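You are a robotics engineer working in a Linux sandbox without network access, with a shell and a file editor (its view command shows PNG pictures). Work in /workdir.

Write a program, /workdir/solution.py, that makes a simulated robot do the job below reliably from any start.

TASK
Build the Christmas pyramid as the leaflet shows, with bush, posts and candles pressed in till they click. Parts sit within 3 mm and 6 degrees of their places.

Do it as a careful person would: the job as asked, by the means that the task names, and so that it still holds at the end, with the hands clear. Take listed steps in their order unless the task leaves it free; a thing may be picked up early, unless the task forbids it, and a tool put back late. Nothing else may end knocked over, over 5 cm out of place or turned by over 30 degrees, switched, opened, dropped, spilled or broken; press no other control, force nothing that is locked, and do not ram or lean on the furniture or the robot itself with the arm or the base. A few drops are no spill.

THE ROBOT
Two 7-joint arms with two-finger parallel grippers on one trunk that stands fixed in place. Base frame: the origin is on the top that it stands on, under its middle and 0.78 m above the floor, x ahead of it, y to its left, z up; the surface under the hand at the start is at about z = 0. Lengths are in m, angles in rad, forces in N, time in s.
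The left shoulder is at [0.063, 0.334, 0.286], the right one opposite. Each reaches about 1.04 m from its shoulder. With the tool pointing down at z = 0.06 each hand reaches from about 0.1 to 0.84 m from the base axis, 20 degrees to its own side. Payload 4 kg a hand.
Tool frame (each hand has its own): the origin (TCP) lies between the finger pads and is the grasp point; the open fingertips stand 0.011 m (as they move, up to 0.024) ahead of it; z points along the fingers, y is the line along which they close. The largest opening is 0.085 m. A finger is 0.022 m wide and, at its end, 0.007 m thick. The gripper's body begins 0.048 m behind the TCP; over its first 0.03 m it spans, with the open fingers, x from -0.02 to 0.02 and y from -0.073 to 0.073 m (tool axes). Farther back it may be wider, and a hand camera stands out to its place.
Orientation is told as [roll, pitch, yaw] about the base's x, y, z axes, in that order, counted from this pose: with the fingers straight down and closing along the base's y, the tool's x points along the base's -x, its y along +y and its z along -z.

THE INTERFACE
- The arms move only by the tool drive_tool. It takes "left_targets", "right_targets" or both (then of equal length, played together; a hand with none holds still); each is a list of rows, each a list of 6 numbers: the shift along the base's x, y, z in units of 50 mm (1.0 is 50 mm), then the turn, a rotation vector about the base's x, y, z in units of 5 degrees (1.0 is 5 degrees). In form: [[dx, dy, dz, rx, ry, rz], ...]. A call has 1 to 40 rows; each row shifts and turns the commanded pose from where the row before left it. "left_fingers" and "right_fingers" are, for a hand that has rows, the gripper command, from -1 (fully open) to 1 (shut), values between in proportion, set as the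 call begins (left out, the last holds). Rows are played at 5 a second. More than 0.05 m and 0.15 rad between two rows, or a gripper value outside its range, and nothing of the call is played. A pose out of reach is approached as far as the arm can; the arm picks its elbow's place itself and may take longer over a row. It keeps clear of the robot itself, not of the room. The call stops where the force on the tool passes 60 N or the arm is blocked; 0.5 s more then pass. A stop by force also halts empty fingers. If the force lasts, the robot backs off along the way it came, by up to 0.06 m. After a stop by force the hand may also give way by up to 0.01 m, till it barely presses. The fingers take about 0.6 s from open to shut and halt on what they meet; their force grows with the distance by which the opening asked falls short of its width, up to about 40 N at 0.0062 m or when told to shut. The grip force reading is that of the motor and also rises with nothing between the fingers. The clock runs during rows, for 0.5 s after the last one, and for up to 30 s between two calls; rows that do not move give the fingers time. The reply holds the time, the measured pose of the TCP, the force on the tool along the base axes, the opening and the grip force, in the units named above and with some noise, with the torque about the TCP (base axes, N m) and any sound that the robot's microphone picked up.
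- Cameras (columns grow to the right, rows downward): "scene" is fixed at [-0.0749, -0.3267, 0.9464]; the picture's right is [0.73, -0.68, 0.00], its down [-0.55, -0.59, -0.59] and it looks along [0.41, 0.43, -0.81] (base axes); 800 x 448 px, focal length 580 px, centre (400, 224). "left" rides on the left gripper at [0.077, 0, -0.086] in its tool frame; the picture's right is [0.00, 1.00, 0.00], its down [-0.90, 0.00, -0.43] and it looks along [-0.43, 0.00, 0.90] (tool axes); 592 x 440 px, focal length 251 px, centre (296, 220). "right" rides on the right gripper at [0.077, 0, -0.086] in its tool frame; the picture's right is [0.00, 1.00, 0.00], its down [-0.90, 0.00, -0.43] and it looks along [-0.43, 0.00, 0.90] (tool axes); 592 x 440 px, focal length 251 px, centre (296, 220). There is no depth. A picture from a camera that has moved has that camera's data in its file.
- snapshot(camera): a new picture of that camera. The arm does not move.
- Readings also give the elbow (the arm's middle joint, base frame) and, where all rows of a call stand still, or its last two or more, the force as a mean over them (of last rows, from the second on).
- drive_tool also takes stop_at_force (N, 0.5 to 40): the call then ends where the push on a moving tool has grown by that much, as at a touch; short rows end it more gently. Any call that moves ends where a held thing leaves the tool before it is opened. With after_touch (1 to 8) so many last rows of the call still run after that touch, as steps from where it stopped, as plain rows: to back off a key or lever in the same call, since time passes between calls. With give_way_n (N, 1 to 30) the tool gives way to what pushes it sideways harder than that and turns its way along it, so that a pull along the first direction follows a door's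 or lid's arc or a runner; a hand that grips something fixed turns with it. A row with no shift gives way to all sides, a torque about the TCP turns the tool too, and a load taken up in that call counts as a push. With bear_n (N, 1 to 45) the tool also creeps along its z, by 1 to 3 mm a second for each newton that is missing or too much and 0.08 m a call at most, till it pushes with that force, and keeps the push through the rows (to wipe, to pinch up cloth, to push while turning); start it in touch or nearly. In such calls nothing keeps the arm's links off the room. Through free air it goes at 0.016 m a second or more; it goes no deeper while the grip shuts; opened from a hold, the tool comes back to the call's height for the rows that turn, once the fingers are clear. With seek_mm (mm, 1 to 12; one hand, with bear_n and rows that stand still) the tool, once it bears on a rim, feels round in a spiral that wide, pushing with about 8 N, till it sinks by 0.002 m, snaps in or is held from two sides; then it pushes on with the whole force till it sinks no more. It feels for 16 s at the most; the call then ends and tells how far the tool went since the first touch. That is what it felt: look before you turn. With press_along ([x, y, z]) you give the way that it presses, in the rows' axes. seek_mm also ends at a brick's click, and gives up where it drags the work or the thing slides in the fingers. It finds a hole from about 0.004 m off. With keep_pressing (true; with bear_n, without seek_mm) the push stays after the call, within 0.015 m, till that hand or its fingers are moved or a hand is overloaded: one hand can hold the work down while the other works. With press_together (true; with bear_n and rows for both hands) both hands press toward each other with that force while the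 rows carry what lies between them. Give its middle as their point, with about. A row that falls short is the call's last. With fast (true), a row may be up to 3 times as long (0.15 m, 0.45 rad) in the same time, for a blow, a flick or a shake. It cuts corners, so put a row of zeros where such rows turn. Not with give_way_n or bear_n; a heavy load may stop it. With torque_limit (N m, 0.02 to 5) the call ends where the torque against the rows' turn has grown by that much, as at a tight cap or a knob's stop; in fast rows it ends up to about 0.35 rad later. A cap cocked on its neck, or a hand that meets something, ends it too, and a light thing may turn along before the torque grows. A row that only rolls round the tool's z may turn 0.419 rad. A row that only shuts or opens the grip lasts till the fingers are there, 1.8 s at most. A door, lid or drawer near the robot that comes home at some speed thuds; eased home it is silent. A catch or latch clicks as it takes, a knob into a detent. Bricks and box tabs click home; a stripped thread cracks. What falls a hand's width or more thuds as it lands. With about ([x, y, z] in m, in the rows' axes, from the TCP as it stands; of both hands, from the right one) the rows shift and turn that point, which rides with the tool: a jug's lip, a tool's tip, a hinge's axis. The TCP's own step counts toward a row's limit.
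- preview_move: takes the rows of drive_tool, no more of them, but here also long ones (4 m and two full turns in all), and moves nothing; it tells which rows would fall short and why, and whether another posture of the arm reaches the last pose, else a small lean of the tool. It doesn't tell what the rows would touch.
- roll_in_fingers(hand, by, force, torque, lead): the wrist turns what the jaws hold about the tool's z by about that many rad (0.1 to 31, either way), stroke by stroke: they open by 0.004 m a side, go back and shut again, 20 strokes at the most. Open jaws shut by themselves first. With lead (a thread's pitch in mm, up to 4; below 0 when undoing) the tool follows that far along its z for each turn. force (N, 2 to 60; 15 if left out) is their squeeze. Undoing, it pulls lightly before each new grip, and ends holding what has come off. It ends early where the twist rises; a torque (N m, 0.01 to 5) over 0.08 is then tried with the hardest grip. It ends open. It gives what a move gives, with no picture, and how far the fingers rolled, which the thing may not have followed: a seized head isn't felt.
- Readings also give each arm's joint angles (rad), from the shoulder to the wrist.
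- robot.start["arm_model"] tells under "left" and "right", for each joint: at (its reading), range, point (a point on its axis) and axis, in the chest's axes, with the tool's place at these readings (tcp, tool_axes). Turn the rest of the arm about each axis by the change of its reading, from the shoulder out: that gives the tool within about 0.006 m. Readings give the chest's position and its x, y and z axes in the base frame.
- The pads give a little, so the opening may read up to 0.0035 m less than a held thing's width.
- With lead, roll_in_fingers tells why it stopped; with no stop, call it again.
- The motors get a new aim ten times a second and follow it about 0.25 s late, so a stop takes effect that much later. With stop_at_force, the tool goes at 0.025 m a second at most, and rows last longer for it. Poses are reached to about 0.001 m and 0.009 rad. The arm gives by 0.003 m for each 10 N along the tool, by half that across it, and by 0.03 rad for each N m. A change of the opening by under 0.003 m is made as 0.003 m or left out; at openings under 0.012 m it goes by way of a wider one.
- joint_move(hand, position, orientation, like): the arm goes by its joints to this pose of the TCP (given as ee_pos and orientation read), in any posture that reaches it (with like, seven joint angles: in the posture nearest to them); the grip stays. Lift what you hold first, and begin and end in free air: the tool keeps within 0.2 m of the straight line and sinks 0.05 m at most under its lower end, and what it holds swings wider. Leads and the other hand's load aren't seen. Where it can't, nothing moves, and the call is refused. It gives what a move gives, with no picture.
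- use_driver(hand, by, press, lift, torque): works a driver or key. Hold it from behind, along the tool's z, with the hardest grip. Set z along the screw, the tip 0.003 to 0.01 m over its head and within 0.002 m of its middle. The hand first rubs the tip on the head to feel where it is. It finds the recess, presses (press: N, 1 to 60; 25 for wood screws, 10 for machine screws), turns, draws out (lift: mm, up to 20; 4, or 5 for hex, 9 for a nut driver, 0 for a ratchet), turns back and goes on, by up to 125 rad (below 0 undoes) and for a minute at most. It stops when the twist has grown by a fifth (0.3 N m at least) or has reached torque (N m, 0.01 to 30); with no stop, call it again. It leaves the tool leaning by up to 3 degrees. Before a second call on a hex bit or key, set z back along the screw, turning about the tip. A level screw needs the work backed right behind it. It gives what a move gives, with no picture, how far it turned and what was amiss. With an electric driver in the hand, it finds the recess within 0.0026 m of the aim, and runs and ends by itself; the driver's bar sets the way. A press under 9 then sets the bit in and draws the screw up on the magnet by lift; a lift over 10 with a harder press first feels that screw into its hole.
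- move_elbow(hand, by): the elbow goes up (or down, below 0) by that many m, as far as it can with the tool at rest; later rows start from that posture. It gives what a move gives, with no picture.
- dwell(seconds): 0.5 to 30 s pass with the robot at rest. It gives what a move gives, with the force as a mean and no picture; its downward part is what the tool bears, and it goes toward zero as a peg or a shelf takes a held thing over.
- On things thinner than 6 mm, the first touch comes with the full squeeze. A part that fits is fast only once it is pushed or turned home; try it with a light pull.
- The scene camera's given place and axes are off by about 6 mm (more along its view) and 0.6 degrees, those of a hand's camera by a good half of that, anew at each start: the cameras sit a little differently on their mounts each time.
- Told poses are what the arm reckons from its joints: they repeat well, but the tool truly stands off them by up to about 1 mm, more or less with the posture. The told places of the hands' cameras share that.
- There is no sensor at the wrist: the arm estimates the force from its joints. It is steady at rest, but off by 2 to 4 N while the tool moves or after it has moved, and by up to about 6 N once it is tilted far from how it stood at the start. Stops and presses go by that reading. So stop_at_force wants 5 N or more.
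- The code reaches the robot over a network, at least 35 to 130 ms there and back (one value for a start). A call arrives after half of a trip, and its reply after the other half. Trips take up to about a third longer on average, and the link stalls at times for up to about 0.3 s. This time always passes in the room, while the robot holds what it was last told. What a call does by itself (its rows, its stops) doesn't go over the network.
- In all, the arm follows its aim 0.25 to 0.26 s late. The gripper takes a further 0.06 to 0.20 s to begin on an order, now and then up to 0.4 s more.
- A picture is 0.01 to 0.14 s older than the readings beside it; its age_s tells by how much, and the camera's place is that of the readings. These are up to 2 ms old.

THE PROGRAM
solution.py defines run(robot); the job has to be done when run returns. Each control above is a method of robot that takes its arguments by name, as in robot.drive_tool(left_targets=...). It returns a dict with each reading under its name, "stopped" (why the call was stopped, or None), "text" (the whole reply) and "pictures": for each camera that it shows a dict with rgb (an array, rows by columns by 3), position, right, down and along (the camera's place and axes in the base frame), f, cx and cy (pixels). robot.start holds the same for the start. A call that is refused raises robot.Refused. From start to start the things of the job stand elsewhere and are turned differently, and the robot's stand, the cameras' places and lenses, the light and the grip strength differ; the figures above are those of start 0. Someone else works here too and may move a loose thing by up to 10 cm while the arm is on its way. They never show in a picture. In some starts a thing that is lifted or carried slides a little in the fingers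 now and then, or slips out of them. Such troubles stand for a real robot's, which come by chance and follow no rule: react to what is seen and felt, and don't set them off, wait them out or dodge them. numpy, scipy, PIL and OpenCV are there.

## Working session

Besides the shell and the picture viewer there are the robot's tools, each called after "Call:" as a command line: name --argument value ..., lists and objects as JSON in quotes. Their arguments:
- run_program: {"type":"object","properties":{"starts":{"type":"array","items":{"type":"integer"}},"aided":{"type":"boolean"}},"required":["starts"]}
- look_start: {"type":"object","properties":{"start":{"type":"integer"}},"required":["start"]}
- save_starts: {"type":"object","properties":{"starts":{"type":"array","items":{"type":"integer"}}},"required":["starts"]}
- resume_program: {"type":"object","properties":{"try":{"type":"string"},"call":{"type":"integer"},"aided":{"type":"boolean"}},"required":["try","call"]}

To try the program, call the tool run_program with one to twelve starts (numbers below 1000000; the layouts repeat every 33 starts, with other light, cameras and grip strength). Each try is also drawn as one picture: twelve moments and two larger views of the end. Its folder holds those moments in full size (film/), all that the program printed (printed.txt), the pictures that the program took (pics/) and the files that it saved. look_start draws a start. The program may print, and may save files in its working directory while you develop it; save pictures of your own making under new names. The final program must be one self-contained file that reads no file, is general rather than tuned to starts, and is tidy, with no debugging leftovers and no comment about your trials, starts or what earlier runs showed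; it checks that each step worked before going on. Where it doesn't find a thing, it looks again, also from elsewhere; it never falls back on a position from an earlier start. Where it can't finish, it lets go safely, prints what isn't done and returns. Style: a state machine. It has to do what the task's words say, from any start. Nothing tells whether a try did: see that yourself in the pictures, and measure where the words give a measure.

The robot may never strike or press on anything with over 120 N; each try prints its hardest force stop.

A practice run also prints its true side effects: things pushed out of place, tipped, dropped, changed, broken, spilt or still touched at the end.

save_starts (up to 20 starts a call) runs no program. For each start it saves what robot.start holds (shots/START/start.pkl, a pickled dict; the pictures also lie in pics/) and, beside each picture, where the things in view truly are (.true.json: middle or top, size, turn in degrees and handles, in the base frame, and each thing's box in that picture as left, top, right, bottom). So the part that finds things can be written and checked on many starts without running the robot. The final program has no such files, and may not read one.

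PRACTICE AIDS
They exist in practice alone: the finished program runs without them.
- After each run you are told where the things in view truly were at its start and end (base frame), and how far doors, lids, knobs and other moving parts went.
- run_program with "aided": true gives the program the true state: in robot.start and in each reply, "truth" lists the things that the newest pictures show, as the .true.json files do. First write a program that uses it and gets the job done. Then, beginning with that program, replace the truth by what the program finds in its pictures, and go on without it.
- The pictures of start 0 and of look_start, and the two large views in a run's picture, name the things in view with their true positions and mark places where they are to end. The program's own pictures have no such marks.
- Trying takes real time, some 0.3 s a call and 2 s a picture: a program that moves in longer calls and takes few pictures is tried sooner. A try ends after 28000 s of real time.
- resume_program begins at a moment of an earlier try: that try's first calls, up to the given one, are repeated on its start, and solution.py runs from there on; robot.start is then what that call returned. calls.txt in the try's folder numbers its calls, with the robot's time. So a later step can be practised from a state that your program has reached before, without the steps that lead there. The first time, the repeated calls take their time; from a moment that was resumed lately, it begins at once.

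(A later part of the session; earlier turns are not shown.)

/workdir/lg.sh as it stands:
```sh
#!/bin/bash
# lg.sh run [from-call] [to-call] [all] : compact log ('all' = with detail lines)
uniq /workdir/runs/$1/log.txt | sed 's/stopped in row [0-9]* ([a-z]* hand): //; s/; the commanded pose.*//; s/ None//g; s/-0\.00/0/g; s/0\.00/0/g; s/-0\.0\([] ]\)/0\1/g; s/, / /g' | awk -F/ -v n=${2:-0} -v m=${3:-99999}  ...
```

```bash
cd /workdir && cat dev/harness.py dev/dry.py v/t17.py; ls runs | tail -20
```

```text
# ======== development harness
import glob, os, pickle, time, traceback
np.set_printoptions(precision=2, suppress=True, linewidth=250)
DEV = dict(calls=0, t=0, pics=0, t0=time.time())
def fmt(a):
    if isinstance(a, (float, np.floating)): return '%.2f' % a
    if isinstance(a, np.ndarray): return '[' + ' '.join(('%.2f' if abs(a).max() < 3 else '%.1f') % x for x in a.ravel()) + ']'
    if isinstance(a, (list, tuple)): return '(' + ' '.join(map(fmt, a)) + ')'
    return str(a)
def log(*a, detail=False):
    with open('log.txt', 'a') as f: f.write('%d/%d %s' % (DEV['calls'], DEV['t'], '~' * bool(detail)) + ' '.join(map(fmt, a)) + '\n')
import builtins
def print(*a):
    t = ' '.join(map(str, a))
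    if t.startswith(('cpu', 'not done', 'the pyramid')) or 'Error' in t or not os.path.exists('log.txt'): builtins.print(t)
    else: DEV.setdefault('said', []).append(t); log('said', t, detail=':' in t)
def eul(T): return np.r_[T[:3, 3] * 1000, Rotation.from_matrix(T[:3, :3]).as_euler('xyz') / DEG]
def tooleul(T): return np.r_[T[:3, 3] * 1000, Rotation.from_matrix(T[:3, :3] @ DOWN).as_euler('xyz') / DEG].round().astype(int).tolist()
def show(tag, v, items, others=(), c=None, size=360):
    sh, T = items[-1]; half = max(0.035, min(sh.radius * 1.15, 0.09)) if c is None else 0.045
    c = carry(T, sh.middle) if c is None else c
    uv = v.project(c); s = size / (2 * half * v.focal / max(0.03, carry(inverse(v.camera), c)[2])); org = uv - size / 2 / s
    im = cv2.warpAffine(v.rgb, np.array([[s, 0, -s * org[0]], [0, s, -s * org[1]]]), (size, size), flags=cv2.INTER_CUBIC)
    for sh, T in items:
        for q in (v.project(carry(T, v.contour(sh, T, [o for o in others if o[0] is not sh or o[1] is not T])[0])) - org) * s:
            if 0 < q.min() and q.max() < size: cv2.circle(im, tuple((q * 8).round().astype(int)), 6, (0, 255, 255), -1, cv2.LINE_AA, 3)
    DEV['pics'] += 1; name = '%04d_%03d_%s' % (DEV['calls'], DEV['pics'] % 1000, tag)
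    cv2.putText(im, name, (3, 12), 0, 0.45, (255, 255, 0), 1)
    os.makedirs('o', exist_ok=True); cv2.imwrite('o/' + name + '.jpg', im[..., ::-1])
def truth_of(link, thing):
    T = [t for t in link.readings.get('truth') or [] if thing.kind.name in t['name']]
    if not T or thing.kind.name == 'vane holder': return ''
    t = min(T, key=lambda t: np.linalg.norm(thing.middle - t['centre']))
    return ('truth', (t['centre'] - thing.middle) * 1000, t['yaw'], t['tilt'])
def named():
    d = {k: v for k, v in globals().items() if isinstance(v, Kind)}
    d.update({k + '.shape': v.shape for k, v in list(d.items())})
    d.update({'stand ' + k.name: v for k, v in STANDS.items()})
    d.update({'step%d' % i: s for i, s in enumerate(STEPS.values())})
    d.update({k: v for k, v in globals().items() if isinstance(v, type) and v.__module__ == Kind.__module__})
    d.update({'State.' + s.name: s for s in State})
    return d
def checkpoint(job, state):
    if state.name not in ('CHOOSE', 'INSERT', 'ALIGN', 'FIND', 'RECOVER') or DEV.get('last') == DEV['calls']: return
    DEV['last'] = DEV['calls']
    ids = {id(v): k for k, v in named().items()}; ids[id(job.link)] = 'link'
    class P(pickle.Pickler):
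        def persistent_id(s, o): return ids.get(id(o))
        def reducer_override(s, o):
            if id(type(o)) in ids and not isinstance(o, (type, enum.Enum)): return object.__new__, (type(o),), o.__dict__
            return NotImplemented
    os.makedirs('ck', exist_ok=True); views = job.views
    with open('ck/%d.pkl' % DEV['calls'], 'wb') as f: job.saved = {k: v for k, v in job.link.readings.items() if k != 'pictures'}; P(f).dump((job, state))
    r = job.link.readings
    with open('ck/index.txt', 'a') as f: f.write(' '.join(map(str, [DEV['calls'], r['t'], *r['left_joint angles'], *r['right_joint angles']])) + '\n')
    log('--', state.name, 'cpu %.0f real %.0f' % (time.process_time(), time.time() - DEV['t0']), detail=True)
    if state.name == 'CHOOSE' and sum(bool(t.parent) for t in job.world.things) >= STOP: raise Stop()
class Stop(BaseException): pass
def restore(path, link):
    d = named(); d['link'] = link
    class U(pickle.Unpickler):
        def persistent_load(s, k): return d.get(k, Link)
    job, state = U(open(path, 'rb')).load()
    for k in ('detours', 'approaches'): job.__dict__.setdefault(k, 0)
    return job, state
_call = Link.call
def call(self, control, **a):
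    try: r = _call(self, control, **a)
    except Failed as e: log('REFUSED', e); raise
    DEV['calls'] += 1; DEV['t'] = self.readings['t']
    if r.get('stopped') or r.get('heard'): log('  !', control, r.get('stopped'), r.get('heard'), detail=not r.get('stopped') and r.get('heard') == 'snap')
    return r
Link.call = call
def run(robot):
    try:
        if robot.start['t'] > 0:
            r = robot.start; key = np.r_[r['t'], r['left_joint angles'], r['right_joint angles']]
            found = [(np.abs((row[1:] - key) * np.r_[0.01, np.ones(14)]).sum(), os.path.dirname(f), int(row[0])) for f in glob.glob('/workdir/runs/*/ck/index.txt') for row in np.loadtxt(f, ndmin=2)]
            d, folder, n = min(found); log('resume', d * 1000, folder, n)
            link = Link(robot); job, state = restore('%s/%d.pkl' % (folder, n), link); DEV['calls'] = n
            if 'experiment' in globals(): return experiment(job, state)
            job.run(state)
        else: Job(robot).run()
    except Stop: pass
    except Exception:
        log(traceback.format_exc()); print(traceback.format_exc()[-300:])
    print('cpu %.0f real %.0f' % (time.process_time(), time.time() - DEV['t0']))
# dry run of the state machine with perfect (stubbed) perception: python3 dev/dry.py survey:2 | 014_start7:ck
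exec(open('/workdir/dev/off.py').read())
VERB='-v' in sys.argv
def log(*a,detail=False):
    if a[0] in ('PLAN','FAILED','REPLAN','detour','FLATTEN','UNWATCHED','no side view','skipped view','SQUARE','replanning') and (VERB or a[0]!='PLAN' or a[4] is None or a[6]+a[7]>5): print('%.0f'%time.process_time(),' '.join(map(fmt,a))[:170])
def show(*a,**k): pass
def checkpoint(*a): pass
def from_survey(s):
    f=Fake(s); job=Job(f); cache=f'/workdir/data/world_{s}.pkl'
    if not os.path.exists(cache):
        S=pickle.load(open(f'/workdir/data/survey_{s}.pkl','rb')); H={h.name:h for h in job.hands}
        for h,e in pickle.load(open(f'/workdir/data/mount_{s}.pkl','rb')).items(): H[h].mount.error=e
        for p in S:
            if p['rgb'].ndim<3: p['rgb']=cv2.imdecode(p['rgb'],1)
        V=[View(p,H[p['hand']].mount,p['width']) for p in S if p['tag']=='s']
        F=min(likenesses(FOOT,search(FOOT,V,(.2,.55,-.3,.3),job.world)[0].place),key=lambda p:abs(yaw_of(p)))
        w=job.world; w.add(FOOT,F); w.mat=find_mat(V,F); w.fence(); find_missing(w,V,(0.03,0.62,F[1,3]-.55,F[1,3]+.6),[])
        dump_world(w,cache)
    load_world(job.world,cache)
    for t in job.world.things: t.place=shifted(t.place,max(0,-job.world.height(*t.body))*Z)
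    return f,job
def dump_world(w,cache): pickle.dump(([(t.kind.name,t.place) for t in w.things],[(sh.solids[0].__dict__,p) for sh,p in w.stands],w.mat[0].solids[0].outline,w.mat[1]),open(cache,'wb'))
def load_world(w,cache):
    things,stands,outline,mp=pickle.load(open(cache,'rb')); K={k.name:k for k in [FOOT,VANE_HOLDER,*STEPS]}
    w.things=[Thing(K[n],p) for n,p in things]
    w.stands=[(next(r for r in STANDS.values() if r.solids[0].z1==d['z1']),p) for d,p in stands]
    w.mat=(Shape([Prism('mat',outline[:,:2]/MM,-20,0)],50),mp); w.fence()
def dry(f,job):
    global register,locate,review_loose,track_foot,track_spindle,track_rotor,in_seat,fit_grip,review_fitted,find_missing
    saved=find_missing
    class V:
        def __init__(s,t): s.tool=t
    Hand.look=lambda s:V(s.tool)
    locate=lambda kind,start,*a:Fit(start,.8,200)
    register=review_fitted=lambda *a:None; review_loose=lambda *a:[]
    track_foot=track_spindle=track_rotor=in_seat=lambda *a:True
    def find_missing(w,*a):
        if w.missing(VANE):
            p=job.part.place; m=carry(p,VANE.shape.middle); w.add(VANE,laid(VANE.shape,rest_turn(math.atan2(p[1,0],p[0,0])+.1,-32,11),np.r_[m[:2],w.floor(m,VANE)]))
            t=w.things[-1]; t.place=shifted(t.place,-w.height(*t.body)*Z)
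        return []
    fit_grip=lambda w,h,v,p:Fit(h.held,.8,100)
    def shut(s): f.r[s.name+'_grip_width']=job.link.readings[s.name+'_grip_width']=job.plan.grasp.width if job.stance else 0
    Hand.shut=shut
    sink=Hand.sink
    def sink2(s,d,way,force=4):
        if force>10: s.link.clicked=True
        else: sink(s,d,way,force)
    Hand.sink=sink2
    for h in job.hands:
        h.mount.known=True; T=pose((0.30,0.63*h.side,0.33),tool_turn(math.pi+0.5*h.side)); f.put(h.name,T,h.arm.best(T)[0])
    job.link.readings.update(f.r); job.hand=job.hands[1]; t0=time.process_time()
    job.run(State.CHOOSE); print('sim %.0f cpu %.0f calls %d'%(f.t,time.process_time()-t0,DEV['calls']))
if __name__=='__main__': dry(*from_survey(int(sys.argv[1])))
exec(open('/workdir/dev/off.py').read())
run,n=sys.argv[1],int(sys.argv[2]); job,st=ck(run,n); print(st.name,job.hand.name); h=job.hand
def show(*a,**k): pass
def checkpoint(*a): pass
class Done(BaseException): pass
cnt=[0]
def stats(s,a,b):
    P=np.array([s.arm.forward(a+u*(b-a))[2][:3,3] for u in np.linspace(0,1,21)])
    return 'dev %.3f sink %.3f'%(segment_distance(P,P[0],P[-1]).max(),min(P[0,2],P[-1,2])-P[:,2].min())
def mj(s,goal,joints,splits=2):
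    builtins.print(s.name,'from',fmt(s.joints),tooleul(s.tool),'\n   to',fmt(joints),tooleul(goal),[stats(s,s.joints,s.joints+u*(joints-s.joints)) for u in (1,.5,.25)]); cnt[0]+=1
    if cnt[0]>=int(sys.argv[3]): raise Done()
    raise NoWay('x')
Hand.move_joints=mj
try: job.run(st)
except Done: pass
builtins.print('other',fmt(job.hand.other.joints),tooleul(job.hand.other.tool))
020_start22
020_start24
020_start25
020_start27
020_start4
020_start6
020_start9
021_start6
022_start34
022_start39
022_start41
022_start44
022_start46
022_start49
022_start52
022_start57
022_start59
022_start60
022_start62
022_start65
```

```bash
cd /workdir && cat dev/off.py; ./lg.sh 022_start62 100 145 all | cut -c1-220; ./lg.sh 022_start49 110 150 all | cut -c1-220
```

```text
# offline: load the dev build and a checkpoint.  from dev.off import *
import sys,os
sys.argv=sys.argv
exec(compile(open('/workdir/solution.py').read(),'solution.py','exec'))
exec(open('/workdir/dev/fake.py').read())
def log(*a,detail=False): print(' '.join(map(fmt,a)))
def ck(run,n):
    start=int(run.split('start')[1])%33; f=Fake(start); link=Link(f)
    job,state=restore(f'/workdir/runs/{run}/ck/{n}.pkl',link)
    if hasattr(job,'saved'): f.r.update(job.saved)
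    else:
        row=[r for r in np.loadtxt(f'/workdir/runs/{run}/ck/index.txt',ndmin=2) if r[0]==n][0]
        for h,q in zip(job.hands,(row[2:9],row[9:16])): f.put(h.name,h.arm.forward(q)[2],q)
    link.readings.update(f.r); return job,state
import json
def pic(run,name):
    p=json.load(open(f'/workdir/runs/{run}/pics/{name}.json')); p['rgb']=cv2.imread(f'/workdir/runs/{run}/pics/{name}.png')[...,::-1].copy(); return p
def mont(ims,cols,out='/workdir/v/a.jpg'):
    ims=list(ims)
    while len(ims)%cols: ims.append(ims[0]*0)
    cv2.imwrite(out,np.vstack([np.hstack(ims[i:i+cols]) for i in range(0,len(ims),cols)])[...,::-1])
def zoom(v,items,c,half,size=300,others=()):
    uv=v.project(c); s=size/(2*half*v.focal/carry(inverse(v.camera),c)[2]); org=uv-size/2/s
    im=cv2.warpAffine(v.rgb,np.array([[s,0,-s*org[0]],[0,s,-s*org[1]]]),(size,size),flags=cv2.INTER_CUBIC)
    for sh,T in items:
        for q in (v.project(carry(T,v.contour(sh,T,others)[0]))-org)*s: cv2.circle(im,tuple((q*8).round().astype(int)),6,(0,255,255),-1,cv2.LINE_AA,3)
    return im

def pic_names(run):
    "call number -> picture name"
    import glob
    names=sorted((os.path.basename(n)[:-5] for n in glob.glob(f'/workdir/runs/{run}/pics/*.json')),key=lambda n:int(n.split('_')[0]))[3:]
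    snaps=[int(l.split()[0]) for l in open(f'/workdir/runs/{run}/calls.txt') if 'snapshot' in l]
    return dict(zip(snaps,names)) if len(snaps)==len(names) else {}
101/201 ~foot 0.69 1077.18 [360.1 119.8 7.7 0.2 0 0.1]
102/206 ~onlooker (361 -47 190 -65 0 -169)
103/206 ~register 0.64 486.03 [-0.84 0.83 1.22 0 -0.01 0.01]
103/206 ~grip 0.65 329.79 [0.13 -0.04 1.28 -0.14 0.20 0] slid 0.65 [0.11 -0.04 1.31 -0.14 0.21 0] was  now 
103/206 ~-- INSERT cpu 68 real 564
104/208 ~  miss [0.09 0.60 0]
105/209 ~  miss [-0.21 -0.80 0]
106/210 ~  miss [-0.11 0.60 0]
108/212 ~    sink 4.50 lag 0 [0.40 1.00 0.80]
109/213 ~    sink 9.00 lag -0.50 [1.00 0.40 -0.10]
110/214 ~    sink 13.50 lag -0.60 [0.90 0.60 1.00]
111/215 ~    sink 18.00 lag 0 [1.10 1.10 0.70]
112/216 ~    sink 22.50 lag -0.10 [1.10 -1.30 1.30]
113/217 ~    sink 25.12 lag 1.52 [0.0 -0.2 5.0]
114/218 ~  in 25.12 hop [0 0] left 1.52 off [0.17 -0.11 0.02]
118/221 ~register 0.63 485.54 [-0.86 0.84 1.14 0 -0.01 0.01]
118/221 ~seat? spindle 0 True 0.66 406.85 [0.29 0.37 -0.09 0.21 -0.11 0] 
118/221 FITTED spindle 0  askew 0
118/221 ~-- CHOOSE cpu 68 real 591
118/221 ~cost 4.72 1.80 1.25
118/221 PLAN turntable left seat 0 cost 1.80 1.25 grasp (8 13 34 0 50 60) take (435 -209 42 0 50 120) 36 put (352 106 90 0 50 -120) 36
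125/239 ~close 0.83 358.54 moved [-0.20 0.46 0.20 -0.01 0.01 -0.04] 
127/241 ~close 0.79 626.38 moved [-0.27 -0.10 -0.29 -0.01 0.01 0.04] 
130/246 ~grasped 19.80 of 20 [-0.17 0.14 0.48 0.33 -0.10 0.07] [1.1 -3.1 2.7]
131/247 ~-- ALIGN cpu 69 real 614
131/247 detour 0.02 (420 200 380 0 0 180)
131/247 detour 0.02 (360 480 380 0 0 180)
131/247 detour 0.02 (420 200 380 0 0 106)
131/247 detour 0.02 (360 480 380 0 0 106)
131/247 detour 0.02 (420 200 380 0 0 -106)
131/247 detour 0.02 (360 480 380 0 0 -106)
131/247 detour 0.01 (420 200 380 0 0 180)
131/247 detour 0.01 (360 480 380 0 0 180)
131/247 detour 0.01 (420 200 380 0 0 106)
131/247 detour 0.01 (360 480 380 0 0 106)
131/247 detour 0.01 (420 200 380 0 0 -106)
131/247 detour 0.01 (360 480 380 0 0 -106)
131/247 skipped view the left hand has no clear way
132/254 REFUSED joint_move was refused: it found no way there; nothing moved
132/254 detour 0.02 (420 200 380 0 0 180)
132/254 REFUSED joint_move was refused: it found no way there; nothing moved
132/254 detour 0.02 (360 480 380 0 0 180)
132/254 REFUSED joint_move was refused: it found no way there; nothing moved
132/254 skipped view the left hand has no clear way
132/254 REFUSED joint_move was refused: it found no way there; nothing moved
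132/254 detour 0.02 (420 200 380 0 0 180)
132/254 REFUSED joint_move was refused: it found no way there; nothing moved
132/254 detour 0.02 (360 480 380 0 0 180)
132/254 REFUSED joint_move was refused: it found no way there; nothing moved
132/254 ~said align: the left hand has no clear way
132/254 FAILED ALIGN the left hand has no clear way
132/254 ~-- RECOVER cpu 74 real 629
132/254 REPLAN 0 1.40 (353 106 89 0 50 -120)
132/254 REFUSED joint_move was refused: it found no way there; nothing moved
132/254 detour 0.02 (420 200 380 0 0 180)
132/254 REFUSED joint_move was refused: it found no way there; nothing moved
132/254 detour 0.02 (360 480 380 0 0 180)
132/254 REFUSED joint_move was refused: it found no way there; nothing moved
132/254 skipped view the left hand has no clear way
132/254 REFUSED joint_move was refused: it found no way there; nothing moved
132/254 detour 0.02 (420 200 380 0 0 180)
132/254 REFUSED joint_move was refused: it found no way there; nothing moved
132/254 detour 0.02 (360 480 380 0 0 180)
132/254 REFUSED joint_move was refused: it found no way there; nothing moved
132/254 skipped view the left hand has no clear way
132/254 REFUSED joint_move was refused: it found no way there; nothing moved
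132/254 detour 0.02 (420 200 380 0 0 180)
132/254 REFUSED joint_move was refused: it found no way there; nothing moved
132/254 detour 0.02 (360 480 380 0 0 180)
132/254 REFUSED joint_move was refused: it found no way there; nothing moved
132/254 skipped view the left hand has no clear way
132/254 REFUSED joint_move was refused: it found no way there; nothing moved
132/254 detour 0.02 (420 200 380 0 0 180)
132/254 REFUSED joint_move was refused: it found no way there; nothing moved
132/254 detour 0.02 (360 480 380 0 0 180)
132/254 REFUSED joint_move was refused: it found no way there; nothing moved
132/254 ~said align: the left hand has no clear way
132/254 FAILED ALIGN the left hand has no clear way
132/254 REPLAN 0 3.40 (353 106 89 0 50 -120)
132/254 REFUSED joint_move was refused: it found no way there; nothing moved
132/254 detour 0.02 (420 200 380 0 0 180)
132/254 REFUSED joint_move was refused: it found no way there; nothing moved
132/254 detour 0.02 (360 480 380 0 0 180)
132/254 REFUSED joint_move was refused: it found no way there; nothing moved
132/254 skipped view the left hand has no clear way
132/254 REFUSED joint_move was refused: it found no way there; nothing moved
132/254 detour 0.02 (420 200 380 0 0 180)
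132/254 REFUSED joint_move was refused: it found no way there; nothing moved
132/254 detour 0.02 (360 480 380 0 0 180)
132/254 REFUSED joint_move was refused: it found no way there; nothing moved
132/254 skipped view the left hand has no clear way
132/254 REFUSED joint_move was refused: it found no way there; nothing moved
132/254 detour 0.02 (420 200 380 0 0 180)
132/254 REFUSED joint_move was refused: it found no way there; nothing moved
132/254 detour 0.02 (360 480 380 0 0 180)
132/254 REFUSED joint_move was refused: it found no way there; nothing moved
132/254 skipped view the left hand has no clear way
132/254 REFUSED joint_move was refused: it found no way there; nothing moved
132/254 detour 0.02 (420 200 380 0 0 180)
132/254 REFUSED joint_move was refused: it found no way there; nothing moved
132/254 detour 0.02 (360 480 380 0 0 180)
132/254 REFUSED joint_move was refused: it found no way there; nothing moved
132/254 ~said align: the left hand has no clear way
132/254 FAILED ALIGN the left hand has no clear way
132/254 REPLAN 0 5.40 (353 106 89 0 50 -120)
132/254 REFUSED joint_move was refused: it found no way there; nothing moved
132/254 detour 0.02 (420 200 380 0 0 180)
132/254 REFUSED joint_move was refused: it found no way there; nothing moved
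132/254 detour 0.02 (360 480 380 0 0 180)
132/254 REFUSED joint_move was refused: it found no way there; nothing moved
132/254 skipped view the left hand has no clear way
132/254 REFUSED joint_move was refused: it found no way there; nothing moved
132/254 detour 0.02 (420 200 380 0 0 180)
132/254 REFUSED joint_move was refused: it found no way there; nothing moved
132/254 detour 0.02 (360 480 380 0 0 180)
132/254 REFUSED joint_move was refused: it found no way there; nothing moved
132/254 skipped view the left hand has no clear way
132/254 REFUSED joint_move was refused: it found no way there; nothing moved
132/254 detour 0.02 (420 200 380 0 0 180)
132/254 REFUSED joint_move was refused: it found no way there; nothing moved
132/254 detour 0.02 (360 480 380 0 0 180)
132/254 REFUSED joint_move was refused: it found no way there; nothing moved
132/254 skipped view the left hand has no clear way
132/254 REFUSED joint_move was refused: it found no way there; nothing moved
132/254 detour 0.02 (420 200 380 0 0 180)
132/254 REFUSED joint_move was refused: it found no way there; nothing moved
132/254 detour 0.02 (360 480 380 0 0 180)
132/254 REFUSED joint_move was refused: it found no way there; nothing moved
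132/254 ~said align: the left hand has no clear way
132/254 FAILED ALIGN the left hand has no clear way
132/254 REPLAN 1.35 (202 230 42 0 50 -98)
132/254 REFUSED joint_move was refused: it found no way there; nothing moved
132/254 detour 0.02 (420 200 380 0 0 180)
132/254 REFUSED joint_move was refused: it found no way there; nothing moved
132/254 detour 0.02 (360 480 380 0 0 180)
132/254 REFUSED joint_move was refused: it found no way there; nothing moved
132/254 ~said set_down: the left hand has no clear way
132/254 FAILED SET_DOWN the left hand has no clear way
132/254 REPLAN 1.42 (210 231 42 0 50 -68)
132/254 REFUSED joint_move was refused: it found no way there; nothing moved
132/254 detour 0.02 (420 200 380 0 0 180)
132/254 REFUSED joint_move was refused: it found no way there; nothing moved
132/254 detour 0.02 (360 480 380 0 0 180)
132/254 REFUSED joint_move was refused: it found no way there; nothing moved
132/254 ~said set_down: the left hand has no clear way
132/254 FAILED SET_DOWN the left hand has no clear way
132/254 REPLAN 1.54 (219 -13 42 0 50 7)
132/254 detour 0.02 (420 200 380 0 0 180)
132/254 REFUSED joint_move was refused: it found no way there; nothing moved
132/254 detour 0.02 (360 480 380 0 0 180)
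132/254 REFUSED joint_move was refused: it found no way there; nothing moved
132/254 detour 0.02 (420 200 380 0 0 106)
132/254 REFUSED joint_move was refused: it found no way there; nothing moved
132/254 ~said set_down: the left hand has no clear way
132/254 FAILED SET_DOWN the left hand has no clear way
132/254 REPLAN 1.60 (216 254 42 0 50 37)
133/268 detour 0.02 (420 200 380 0 0 180)
133/268 detour 0.02 (360 480 380 0 0 180)
133/268 detour 0.02 (420 200 380 0 0 106)
133/268 detour 0.02 (360 480 380 0 0 106)
133/268 detour 0.02 (420 200 380 0 0 -106)
133/268 detour 0.02 (360 480 380 0 0 -106)
133/268 detour 0.01 (420 200 380 0 0 180)
133/268 detour 0.01 (360 480 380 0 0 180)
133/268 detour 0.01 (420 200 380 0 0 106)
133/268 detour 0.01 (360 480 380 0 0 106)
133/268 detour 0.01 (420 200 380 0 0 -106)
133/268 detour 0.01 (360 480 380 0 0 -106)
133/268 ~said set_down: the left hand has no clear way
133/268 FAILED SET_DOWN the left hand has no clear way
133/268 ~-- RECOVER cpu 85 real 663
133/268 REPLAN 1.66 (219 247 42 0 50 7)
133/268 detour 0.02 (420 200 380 0 0 180)
133/268 detour 0.02 (360 480 380 0 0 180)
133/268 detour 0.02 (420 200 380 0 0 106)
133/268 detour 0.02 (360 480 380 0 0 106)
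133/268 detour 0.02 (420 200 380 0 0 -106)
133/268 detour 0.02 (360 480 380 0 0 -106)
133/268 detour 0.01 (420 200 380 0 0 180)
133/268 detour 0.01 (360 480 380 0 0 180)
133/268 detour 0.01 (420 200 380 0 0 106)
133/268 detour 0.01 (360 480 380 0 0 106)
133/268 detour 0.01 (420 200 380 0 0 -106)
133/268 detour 0.01 (360 480 380 0 0 -106)
133/268 ~said set_down: the left hand has no clear way
133/268 FAILED SET_DOWN the left hand has no clear way
133/268 REPLAN 1.87 (209 -193 42 0 50 172)
133/268 detour 0.02 (420 200 380 0 0 180)
133/268 detour 0.02 (360 480 380 0 0 180)
133/268 detour 0.02 (420 200 380 0 0 106)
133/268 detour 0.02 (360 480 380 0 0 106)
133/268 detour 0.02 (420 200 380 0 0 -106)
133/268 detour 0.02 (360 480 380 0 0 -106)
133/268 detour 0.01 (420 200 380 0 0 180)
133/268 detour 0.01 (360 480 380 0 0 180)
133/268 detour 0.01 (420 200 380 0 0 106)
133/268 detour 0.01 (360 480 380 0 0 106)
133/268 detour 0.01 (420 200 380 0 0 -106)
133/268 detour 0.01 (360 480 380 0 0 -106)
133/268 ~said set_down: the left hand has no clear way
133/268 FAILED SET_DOWN the left hand has no clear way
133/268 REPLAN 2.05 (210 259 42 0 50 68)
133/268 detour 0.02 (420 200 380 0 0 180)
133/268 detour 0.02 (360 480 380 0 0 180)
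133/268 detour 0.02 (420 200 380 0 0 106)
133/268 detour 0.02 (360 480 380 0 0 106)
133/268 detour 0.02 (420 200 380 0 0 -106)
133/268 detour 0.02 (360 480 380 0 0 -106)
133/268 detour 0.01 (420 200 380 0 0 180)
133/268 detour 0.01 (360 480 380 0 0 180)
133/268 detour 0.01 (420 200 380 0 0 106)
133/268 detour 0.01 (360 480 380 0 0 106)
133/268 detour 0.01 (420 200 380 0 0 -106)
133/268 detour 0.01 (360 480 380 0 0 -106)
133/268 ~said set_down: the left hand has no clear way
133/268 FAILED SET_DOWN the left hand has no clear way
133/268 REPLAN 2.15 (192 -25 42 0 50 -142)
133/268 detour 0.02 (420 200 380 0 0 180)
133/268 detour 0.02 (360 480 380 0 0 180)
133/268 detour 0.02 (420 200 380 0 0 106)
133/268 detour 0.02 (360 480 380 0 0 106)
133/268 detour 0.02 (420 200 380 0 0 -106)
133/268 detour 0.02 (360 480 380 0 0 -106)
133/268 detour 0.01 (420 200 380 0 0 180)
133/268 detour 0.01 (360 480 380 0 0 180)
133/268 detour 0.01 (420 200 380 0 0 106)
133/268 detour 0.01 (360 480 380 0 0 106)
133/268 detour 0.01 (420 200 380 0 0 -106)
133/268 detour 0.01 (360 480 380 0 0 -106)
133/268 ~said set_down: the left hand has no clear way
133/268 FAILED SET_DOWN the left hand has no clear way
133/268 REPLAN 3.25 (233 -183 42 0 50 52)
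133/268 detour 0.02 (420 200 380 0 0 180)
133/268 detour 0.02 (360 480 380 0 0 180)
133/268 detour 0.02 (420 200 380 0 0 106)
133/268 detour 0.02 (360 480 380 0 0 106)
133/268 detour 0.02 (420 200 380 0 0 -106)
133/268 detour 0.02 (360 480 380 0 0 -106)
133/268 detour 0.01 (420 200 380 0 0 180)
133/268 detour 0.01 (360 480 380 0 0 180)
133/268 detour 0.01 (420 200 380 0 0 106)
133/268 detour 0.01 (360 480 380 0 0 106)
133/268 detour 0.01 (420 200 380 0 0 -106)
133/268 detour 0.01 (360 480 380 0 0 -106)
133/268 ~said set_down: the left hand has no clear way
133/268 FAILED SET_DOWN the left hand has no clear way
133/268 REPLAN 3.27 (222 -180 42 0 50 98)
133/268 detour 0.02 (420 200 380 0 0 180)
133/268 detour 0.02 (360 480 380 0 0 180)
133/268 detour 0.02 (420 200 380 0 0 106)
133/268 detour 0.02 (360 480 380 0 0 106)
< truncated lines 286-562 >
...ing moved
141/291 ~said align: the right hand has no clear way
141/291 FAILED ALIGN the right hand has no clear way
141/291 REPLAN 0 6.31 (344 121 88 0 58 -180)
141/291 detour 0.02 (420 -200 380 0 0 180)
141/291 detour 0.02 (360 -480 380 0 0 180)
141/291 detour 0.02 (420 -200 380 0 0 -106)
141/291 detour 0.02 (360 -480 380 0 0 -106)
141/291 detour 0.02 (420 -200 380 0 0 106)
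141/291 detour 0.02 (360 -480 380 0 0 106)
141/291 detour 0.01 (420 -200 380 0 0 180)
141/291 REFUSED joint_move was refused: it found no way there; nothing moved
141/291 detour 0.01 (360 -480 380 0 0 180)
141/291 detour 0.01 (420 -200 380 0 0 -106)
141/291 REFUSED joint_move was refused: it found no way there; nothing moved
141/291 detour 0.01 (360 -480 380 0 0 -106)
141/291 detour 0.01 (420 -200 380 0 0 106)
141/291 REFUSED joint_move was refused: it found no way there; nothing moved
141/291 skipped view the right hand has no clear way
141/291 detour 0.02 (420 -200 380 0 0 180)
141/291 detour 0.02 (360 -480 380 0 0 180)
141/291 detour 0.02 (420 -200 380 0 0 -106)
141/291 detour 0.02 (360 -480 380 0 0 -106)
141/291 detour 0.02 (420 -200 380 0 0 106)
141/291 detour 0.02 (360 -480 380 0 0 106)
141/291 detour 0.01 (420 -200 380 0 0 180)
141/291 REFUSED joint_move was refused: it found no way there; nothing moved
141/291 detour 0.01 (360 -480 380 0 0 180)
141/291 detour 0.01 (420 -200 380 0 0 -106)
141/291 REFUSED joint_move was refused: it found no way there; nothing moved
141/291 detour 0.01 (360 -480 380 0 0 -106)
141/291 detour 0.01 (420 -200 380 0 0 106)
141/291 REFUSED joint_move was refused: it found no way there; nothing moved
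141/291 skipped view the right hand has no clear way
141/291 detour 0.02 (420 -200 380 0 0 180)
141/291 detour 0.02 (360 -480 380 0 0 180)
141/291 detour 0.02 (420 -200 380 0 0 -106)
141/291 detour 0.02 (360 -480 380 0 0 -106)
141/291 detour 0.02 (420 -200 380 0 0 106)
141/291 detour 0.02 (360 -480 380 0 0 106)
141/291 detour 0.01 (420 -200 380 0 0 180)
141/291 REFUSED joint_move was refused: it found no way there; nothing moved
141/291 detour 0.01 (360 -480 380 0 0 180)
141/291 detour 0.01 (420 -200 380 0 0 -106)
141/291 REFUSED joint_move was refused: it found no way there; nothing moved
141/291 detour 0.01 (360 -480 380 0 0 -106)
141/291 detour 0.01 (420 -200 380 0 0 106)
141/291 REFUSED joint_move was refused: it found no way there; nothing moved
141/291 skipped view the right hand has no clear way
141/291 detour 0.02 (420 -200 380 0 0 180)
141/291 detour 0.02 (360 -480 380 0 0 180)
141/291 detour 0.02 (420 -200 380 0 0 -106)
141/291 detour 0.02 (360 -480 380 0 0 -106)
141/291 detour 0.02 (420 -200 380 0 0 106)
141/291 detour 0.02 (360 -480 380 0 0 106)
141/291 detour 0.01 (420 -200 380 0 0 180)
141/291 REFUSED joint_move was refused: it found no way there; nothing moved
141/291 detour 0.01 (360 -480 380 0 0 180)
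141/291 detour 0.01 (420 -200 380 0 0 -106)
141/291 REFUSED joint_move was refused: it found no way there; nothing moved
141/291 detour 0.01 (360 -480 380 0 0 -106)
141/291 detour 0.01 (420 -200 380 0 0 106)
141/291 REFUSED joint_move was refused: it found no way there; nothing moved
141/291 ~said align: the right hand has no clear way
141/291 FAILED ALIGN the right hand has no clear way
141/291 REPLAN 1.73 (435 -203 41 0 58 -23)
141/291 detour 0.02 (420 -200 380 0 0 180)
141/291 detour 0.02 (360 -480 380 0 0 180)
141/291 detour 0.02 (420 -200 380 0 0 -106)
141/291 detour 0.02 (360 -480 380 0 0 -106)
141/291 detour 0.02 (420 -200 380 0 0 106)
141/291 detour 0.02 (360 -480 380 0 0 106)
141/291 detour 0.01 (420 -200 380 0 0 180)
141/291 REFUSED joint_move was refused: it found no way there; nothing moved
141/291 detour 0.01 (360 -480 380 0 0 180)
141/291 detour 0.01 (420 -200 380 0 0 -106)
141/291 REFUSED joint_move was refused: it found no way there; nothing moved
141/291 detour 0.01 (360 -480 380 0 0 -106)
141/291 detour 0.01 (420 -200 380 0 0 106)
141/291 REFUSED joint_move was refused: it found no way there; nothing moved
141/291 ~said set_down: the right hand has no clear way
141/291 FAILED SET_DOWN the right hand has no clear way
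141/291 REPLAN 2.04 (237 -59 41 0 58 97)
141/291 detour 0.02 (420 -200 380 0 0 180)
141/291 detour 0.02 (360 -480 380 0 0 180)
141/291 detour 0.02 (420 -200 380 0 0 -106)
141/291 detour 0.02 (360 -480 380 0 0 -106)
141/291 detour 0.02 (420 -200 380 0 0 106)
141/291 detour 0.02 (360 -480 380 0 0 106)
142/333 REFUSED joint_move was refused: it found no way there; nothing moved
142/333 detour 0.01 (420 -200 380 0 0 180)
142/333 REFUSED joint_move was refused: it found no way there; nothing moved
142/333 detour 0.01 (360 -480 380 0 0 180)
142/333 detour 0.01 (420 -200 380 0 0 -106)
142/333 REFUSED joint_move was refused: it found no way there; nothing moved
142/333 ~said set_down: the right hand has no clear way
142/333 FAILED SET_DOWN the right hand has no clear way
142/333 ~-- RECOVER cpu 118 real 804
142/333 REPLAN 2.92 (228 -62 41 0 58 128)
142/333 detour 0.02 (420 -200 380 0 0 180)
142/333 detour 0.02 (360 -480 380 0 0 180)
142/333 detour 0.02 (420 -200 380 0 0 -106)
142/333 detour 0.02 (360 -480 380 0 0 -106)
142/333 detour 0.02 (420 -200 380 0 0 106)
142/333 detour 0.02 (360 -480 380 0 0 106)
142/333 REFUSED joint_move was refused: it found no way there; nothing moved
142/333 detour 0.01 (420 -200 380 0 0 180)
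142/333 REFUSED joint_move was refused: it found no way there; nothing moved
142/333 detour 0.01 (360 -480 380 0 0 180)
142/333 detour 0.01 (420 -200 380 0 0 -106)
142/333 REFUSED joint_move was refused: it found no way there; nothing moved
142/333 ~said set_down: the right hand has no clear way
142/333 FAILED SET_DOWN the right hand has no clear way
142/333 REPLAN 3.73 (435 -203 41 0 58 -23)
142/333 detour 0.02 (420 -200 380 0 0 180)
142/333 detour 0.02 (360 -480 380 0 0 180)
142/333 detour 0.02 (420 -200 380 0 0 -106)
142/333 detour 0.02 (360 -480 380 0 0 -106)
142/333 detour 0.02 (420 -200 380 0 0 106)
142/333 detour 0.02 (360 -480 380 0 0 106)
142/333 detour 0.01 (420 -200 380 0 0 180)
142/333 REFUSED joint_move was refused: it found no way there; nothing moved
142/333 detour 0.01 (360 -480 380 0 0 180)
142/333 detour 0.01 (420 -200 380 0 0 -106)
142/333 REFUSED joint_move was refused: it found no way there; nothing moved
142/333 detour 0.01 (360 -480 380 0 0 -106)
142/333 detour 0.01 (420 -200 380 0 0 106)
142/333 REFUSED joint_move was refused: it found no way there; nothing moved
142/333 ~said set_down: the right hand has no clear way
142/333 FAILED SET_DOWN the right hand has no clear way
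142/333 REPLAN 4.05 (237 -59 41 0 58 97)
142/333 detour 0.02 (420 -200 380 0 0 180)
142/333 detour 0.02 (360 -480 380 0 0 180)
142/333 detour 0.02 (420 -200 380 0 0 -106)
142/333 detour 0.02 (360 -480 380 0 0 -106)
142/333 detour 0.02 (420 -200 380 0 0 106)
142/333 detour 0.02 (360 -480 380 0 0 106)
142/333 REFUSED joint_move was refused: it found no way there; nothing moved
142/333 detour 0.01 (420 -200 380 0 0 180)
142/333 REFUSED joint_move was refused: it found no way there; nothing moved
142/333 detour 0.01 (360 -480 380 0 0 180)
142/333 detour 0.01 (420 -200 380 0 0 -106)
142/333 REFUSED joint_move was refused: it found no way there; nothing moved
142/333 ~said set_down: the right hand has no clear way
142/333 FAILED SET_DOWN the right hand has no clear way
142/333 REPLAN 4.92 (228 -62 41 0 58 128)
142/333 detour 0.02 (420 -200 380 0 0 180)
142/333 detour 0.02 (360 -480 380 0 0 180)
142/333 detour 0.02 (420 -200 380 0 0 -106)
142/333 detour 0.02 (360 -480 380 0 0 -106)
142/333 detour 0.02 (420 -200 380 0 0 106)
142/333 detour 0.02 (360 -480 380 0 0 106)
142/333 REFUSED joint_move was refused: it found no way there; nothing moved
142/333 detour 0.01 (420 -200 380 0 0 180)
142/333 REFUSED joint_move was refused: it found no way there; nothing moved
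142/333 detour 0.01 (360 -480 380 0 0 180)
142/333 detour 0.01 (420 -200 380 0 0 -106)
142/333 REFUSED joint_move was refused: it found no way there; nothing moved
142/333 ~said set_down: the right hand has no clear way
142/333 FAILED SET_DOWN the right hand has no clear way
142/333 REPLAN 5.73 (435 -203 41 0 58 -23)
142/333 detour 0.02 (420 -200 380 0 0 180)
142/333 detour 0.02 (360 -480 380 0 0 180)
142/333 detour 0.02 (420 -200 380 0 0 -106)
142/333 detour 0.02 (360 -480 380 0 0 -106)
142/333 detour 0.02 (420 -200 380 0 0 106)
142/333 detour 0.02 (360 -480 380 0 0 106)
142/333 detour 0.01 (420 -200 380 0 0 180)
142/333 REFUSED joint_move was refused: it found no way there; nothing moved
142/333 detour 0.01 (360 -480 380 0 0 180)
142/333 detour 0.01 (420 -200 380 0 0 -106)
142/333 REFUSED joint_move was refused: it found no way there; nothing moved
142/333 detour 0.01 (360 -480 380 0 0 -106)
142/333 detour 0.01 (420 -200 380 0 0 106)
142/333 REFUSED joint_move was refused: it found no way there; nothing moved
142/333 ~said set_down: the right hand has no clear way
142/333 FAILED SET_DOWN the right hand has no clear way
142/333 REPLAN 6.05 (237 -59 41 0 58 97)
142/333 detour 0.02 (420 -200 380 0 0 180)
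142/333 detour 0.02 (360 -480 380 0 0 180)
142/333 detour 0.02 (420 -200 380 0 0 -106)
142/333 detour 0.02 (360 -480 380 0 0 -106)
142/333 detour 0.02 (420 -200 380 0 0 106)
142/333 detour 0.02 (360 -480 380 0 0 106)
142/333 REFUSED joint_move was refused: it found no way there; nothing moved
142/333 detour 0.01 (420 -200 380 0 0 180)
142/333 REFUSED joint_move was refused: it found no way there; nothing moved
142/333 detour 0.01 (360 -480 380 0 0 180)
142/333 detour 0.01 (420 -200 380 0 0 -106)
142/333 REFUSED joint_move was refused: it found no way there; nothing moved
142/333 ~said set_down: the right hand has no clear way
142/333 FAILED SET_DOWN the right hand has no clear way
142/333 REPLAN 6.92 (228 -62 41 0 58 128)
142/333 detour 0.02 (420 -200 380 0 0 180)
142/333 detour 0.02 (360 -480 380 0 0 180)
142/333 detour 0.02 (420 -200 380 0 0 -106)
142/333 detour 0.02 (360 -480 380 0 0 -106)
142/333 detour 0.02 (420 -200 380 0 0 106)
142/333 detour 0.02 (360 -480 380 0 0 106)
142/333 REFUSED joint_move was refused: it found no way there; nothing moved
142/333 detour 0.01 (420 -200 380 0 0 180)
142/333 REFUSED joint_move was refused: it found no way there; nothing moved
142/333 detour 0.01 (360 -480 380 0 0 180)
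142/333 detour 0.01 (420 -200 380 0 0 -106)
142/333 REFUSED joint_move was refused: it found no way there; nothing moved
142/333 ~said set_down: the right hand has no clear way
142/333 FAILED SET_DOWN the right hand has no clear way
142/333 REPLAN 7.73 (435 -203 41 0 58 -23)
142/333 detour 0.02 (420 -200 380 0 0 180)
142/333 detour 0.02 (360 -480 380 0 0 180)
142/333 detour 0.02 (420 -200 380 0 0 -106)
142/333 detour 0.02 (360 -480 380 0 0 -106)
142/333 detour 0.02 (420 -200 380 0 0 106)
142/333 detour 0.02 (360 -480 380 0 0 106)
142/333 detour 0.01 (420 -200 380 0 0 180)
142/333 REFUSED joint_move was refused: it found no way there; nothing moved
142/333 detour 0.01 (360 -480 380 0 0 180)
142/333 detour 0.01 (420 -200 380 0 0 -106)
142/333 REFUSED joint_move was refused: it found no way there; nothing moved
142/333 detour 0.01 (360 -480 380 0 0 -106)
142/333 detour 0.01 (420 -200 380 0 0 106)
142/333 REFUSED joint_move was refused: it found no way there; nothing moved
142/333 ~said set_down: the right hand has no clear way
142/333 FAILED SET_DOWN the right hand has no clear way
142/333 REPLAN 8.05 (237 -59 41 0 58 97)
142/333 detour 0.02 (420 -200 380 0 0 180)
142/333 detour 0.02 (360 -480 380 0 0 180)
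142/333 detour 0.02 (420 -200 380 0 0 -106)
142/333 detour 0.02 (360 -480 380 0 0 -106)
142/333 detour 0.02 (420 -200 380 0 0 106)
142/333 detour 0.02 (360 -480 380 0 0 106)
142/333 REFUSED joint_move was refused: it found no way there; nothing moved
142/333 detour 0.01 (420 -200 380 0 0 180)
142/333 REFUSED joint_move was refused: it found no way there; nothing moved
142/333 detour 0.01 (360 -480 380 0 0 180)
142/333 detour 0.01 (420 -200 380 0 0 -106)
142/333 REFUSED joint_move was refused: it found no way there; nothing moved
142/333 ~said set_down: the right hand has no clear way
142/333 FAILED SET_DOWN the right hand has no clear way
142/333 REPLAN 8.92 (228 -62 41 0 58 128)
142/333 detour 0.02 (420 -200 380 0 0 180)
142/333 detour 0.02 (360 -480 380 0 0 180)
142/333 detour 0.02 (420 -200 380 0 0 -106)
142/333 detour 0.02 (360 -480 380 0 0 -106)
142/333 detour 0.02 (420 -200 380 0 0 106)
142/333 detour 0.02 (360 -480 380 0 0 106)
142/333 REFUSED joint_move was refused: it found no way there; nothing moved
142/333 detour 0.01 (420 -200 380 0 0 180)
142/333 REFUSED joint_move was refused: it found no way there; nothing moved
142/333 detour 0.01 (360 -480 380 0 0 180)
142/333 detour 0.01 (420 -200 380 0 0 -106)
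142/333 REFUSED joint_move was refused: it found no way there; nothing moved
142/333 ~said set_down: the right hand has no clear way
142/333 FAILED SET_DOWN the right hand has no clear way
142/333 REPLAN 9.73 (435 -203 41 0 58 -23)
142/333 detour 0.02 (420 -200 380 0 0 180)
142/333 detour 0.02 (360 -480 380 0 0 180)
142/333 detour 0.02 (420 -200 380 0 0 -106)
142/333 detour 0.02 (360 -480 380 0 0 -106)
142/333 detour 0.02 (420 -200 380 0 0 106)
142/333 detour 0.02 (360 -480 380 0 0 106)
142/333 detour 0.01 (420 -200 380 0 0 180)
142/333 REFUSED joint_move was refused: it found no way there; nothing moved
142/333 detour 0.01 (360 -480 380 0 0 180)
142/333 detour 0.01 (420 -200 380 0 0 -106)
142/333 REFUSED joint_move was refused: it found no way there; nothing moved
142/333 detour 0.01 (360 -480 380 0 0 -106)
142/333 detour 0.01 (420 -200 380 0 0 106)
142/333 REFUSED joint_move was refused: it found no way there; nothing moved
142/333 ~said set_down: the right hand has no clear way
142/333 FAILED SET_DOWN the right hand has no clear way
142/333 REPLAN 10.05 (237 -59 41 0 58 97)
142/333 detour 0.02 (420 -200 380 0 0 180)
142/333 detour 0.02 (360 -480 380 0 0 180)
142/333 detour 0.02 (420 -200 380 0 0 -106)
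142/333 detour 0.02 (360 -480 380 0 0 -106)
142/333 detour 0.02 (420 -200 380 0 0 106)
142/333 detour 0.02 (360 -480 380 0 0 106)
142/333 REFUSED joint_move was refused: it found no way there; nothing moved
142/333 detour 0.01 (420 -200 380 0 0 180)
142/333 REFUSED joint_move was refused: it found no way there; nothing moved
142/333 detour 0.01 (360 -480 380 0 0 180)
142/333 detour 0.01 (420 -200 380 0 0 -106)
142/333 REFUSED joint_move was refused: it found no way there; nothing moved
142/333 ~said set_down: the right hand has no clear way
142/333 FAILED SET_DOWN the right hand has no clear way
143/368 ~    sink 4.50 lag 0.60 [-0.40 -0.70 0.40]
144/369 ~    sink 9.00 lag 0.50 [-0.90 -0.60 0]
145/369 ~    sink 13.50 lag 0.40 [-1.00 -0.50 -0.10]
146/370 ~    sink 18.00 lag 0.20 [-1.20 -0.20 -0.30]
147/371 ~    sink 22.50 lag 0.10 [-0.90 -0.30 -0.10]
148/372 ~    sink 27.00 lag 0.30 [-0.50 -0.80 -0.50]
149/373 ~    sink 31.50 lag 0.30 [-1.00 -0.60 -0.60]
150/374 ~    sink 36.00 lag 0.90 [-1.30 -1.40 -0.10]
```

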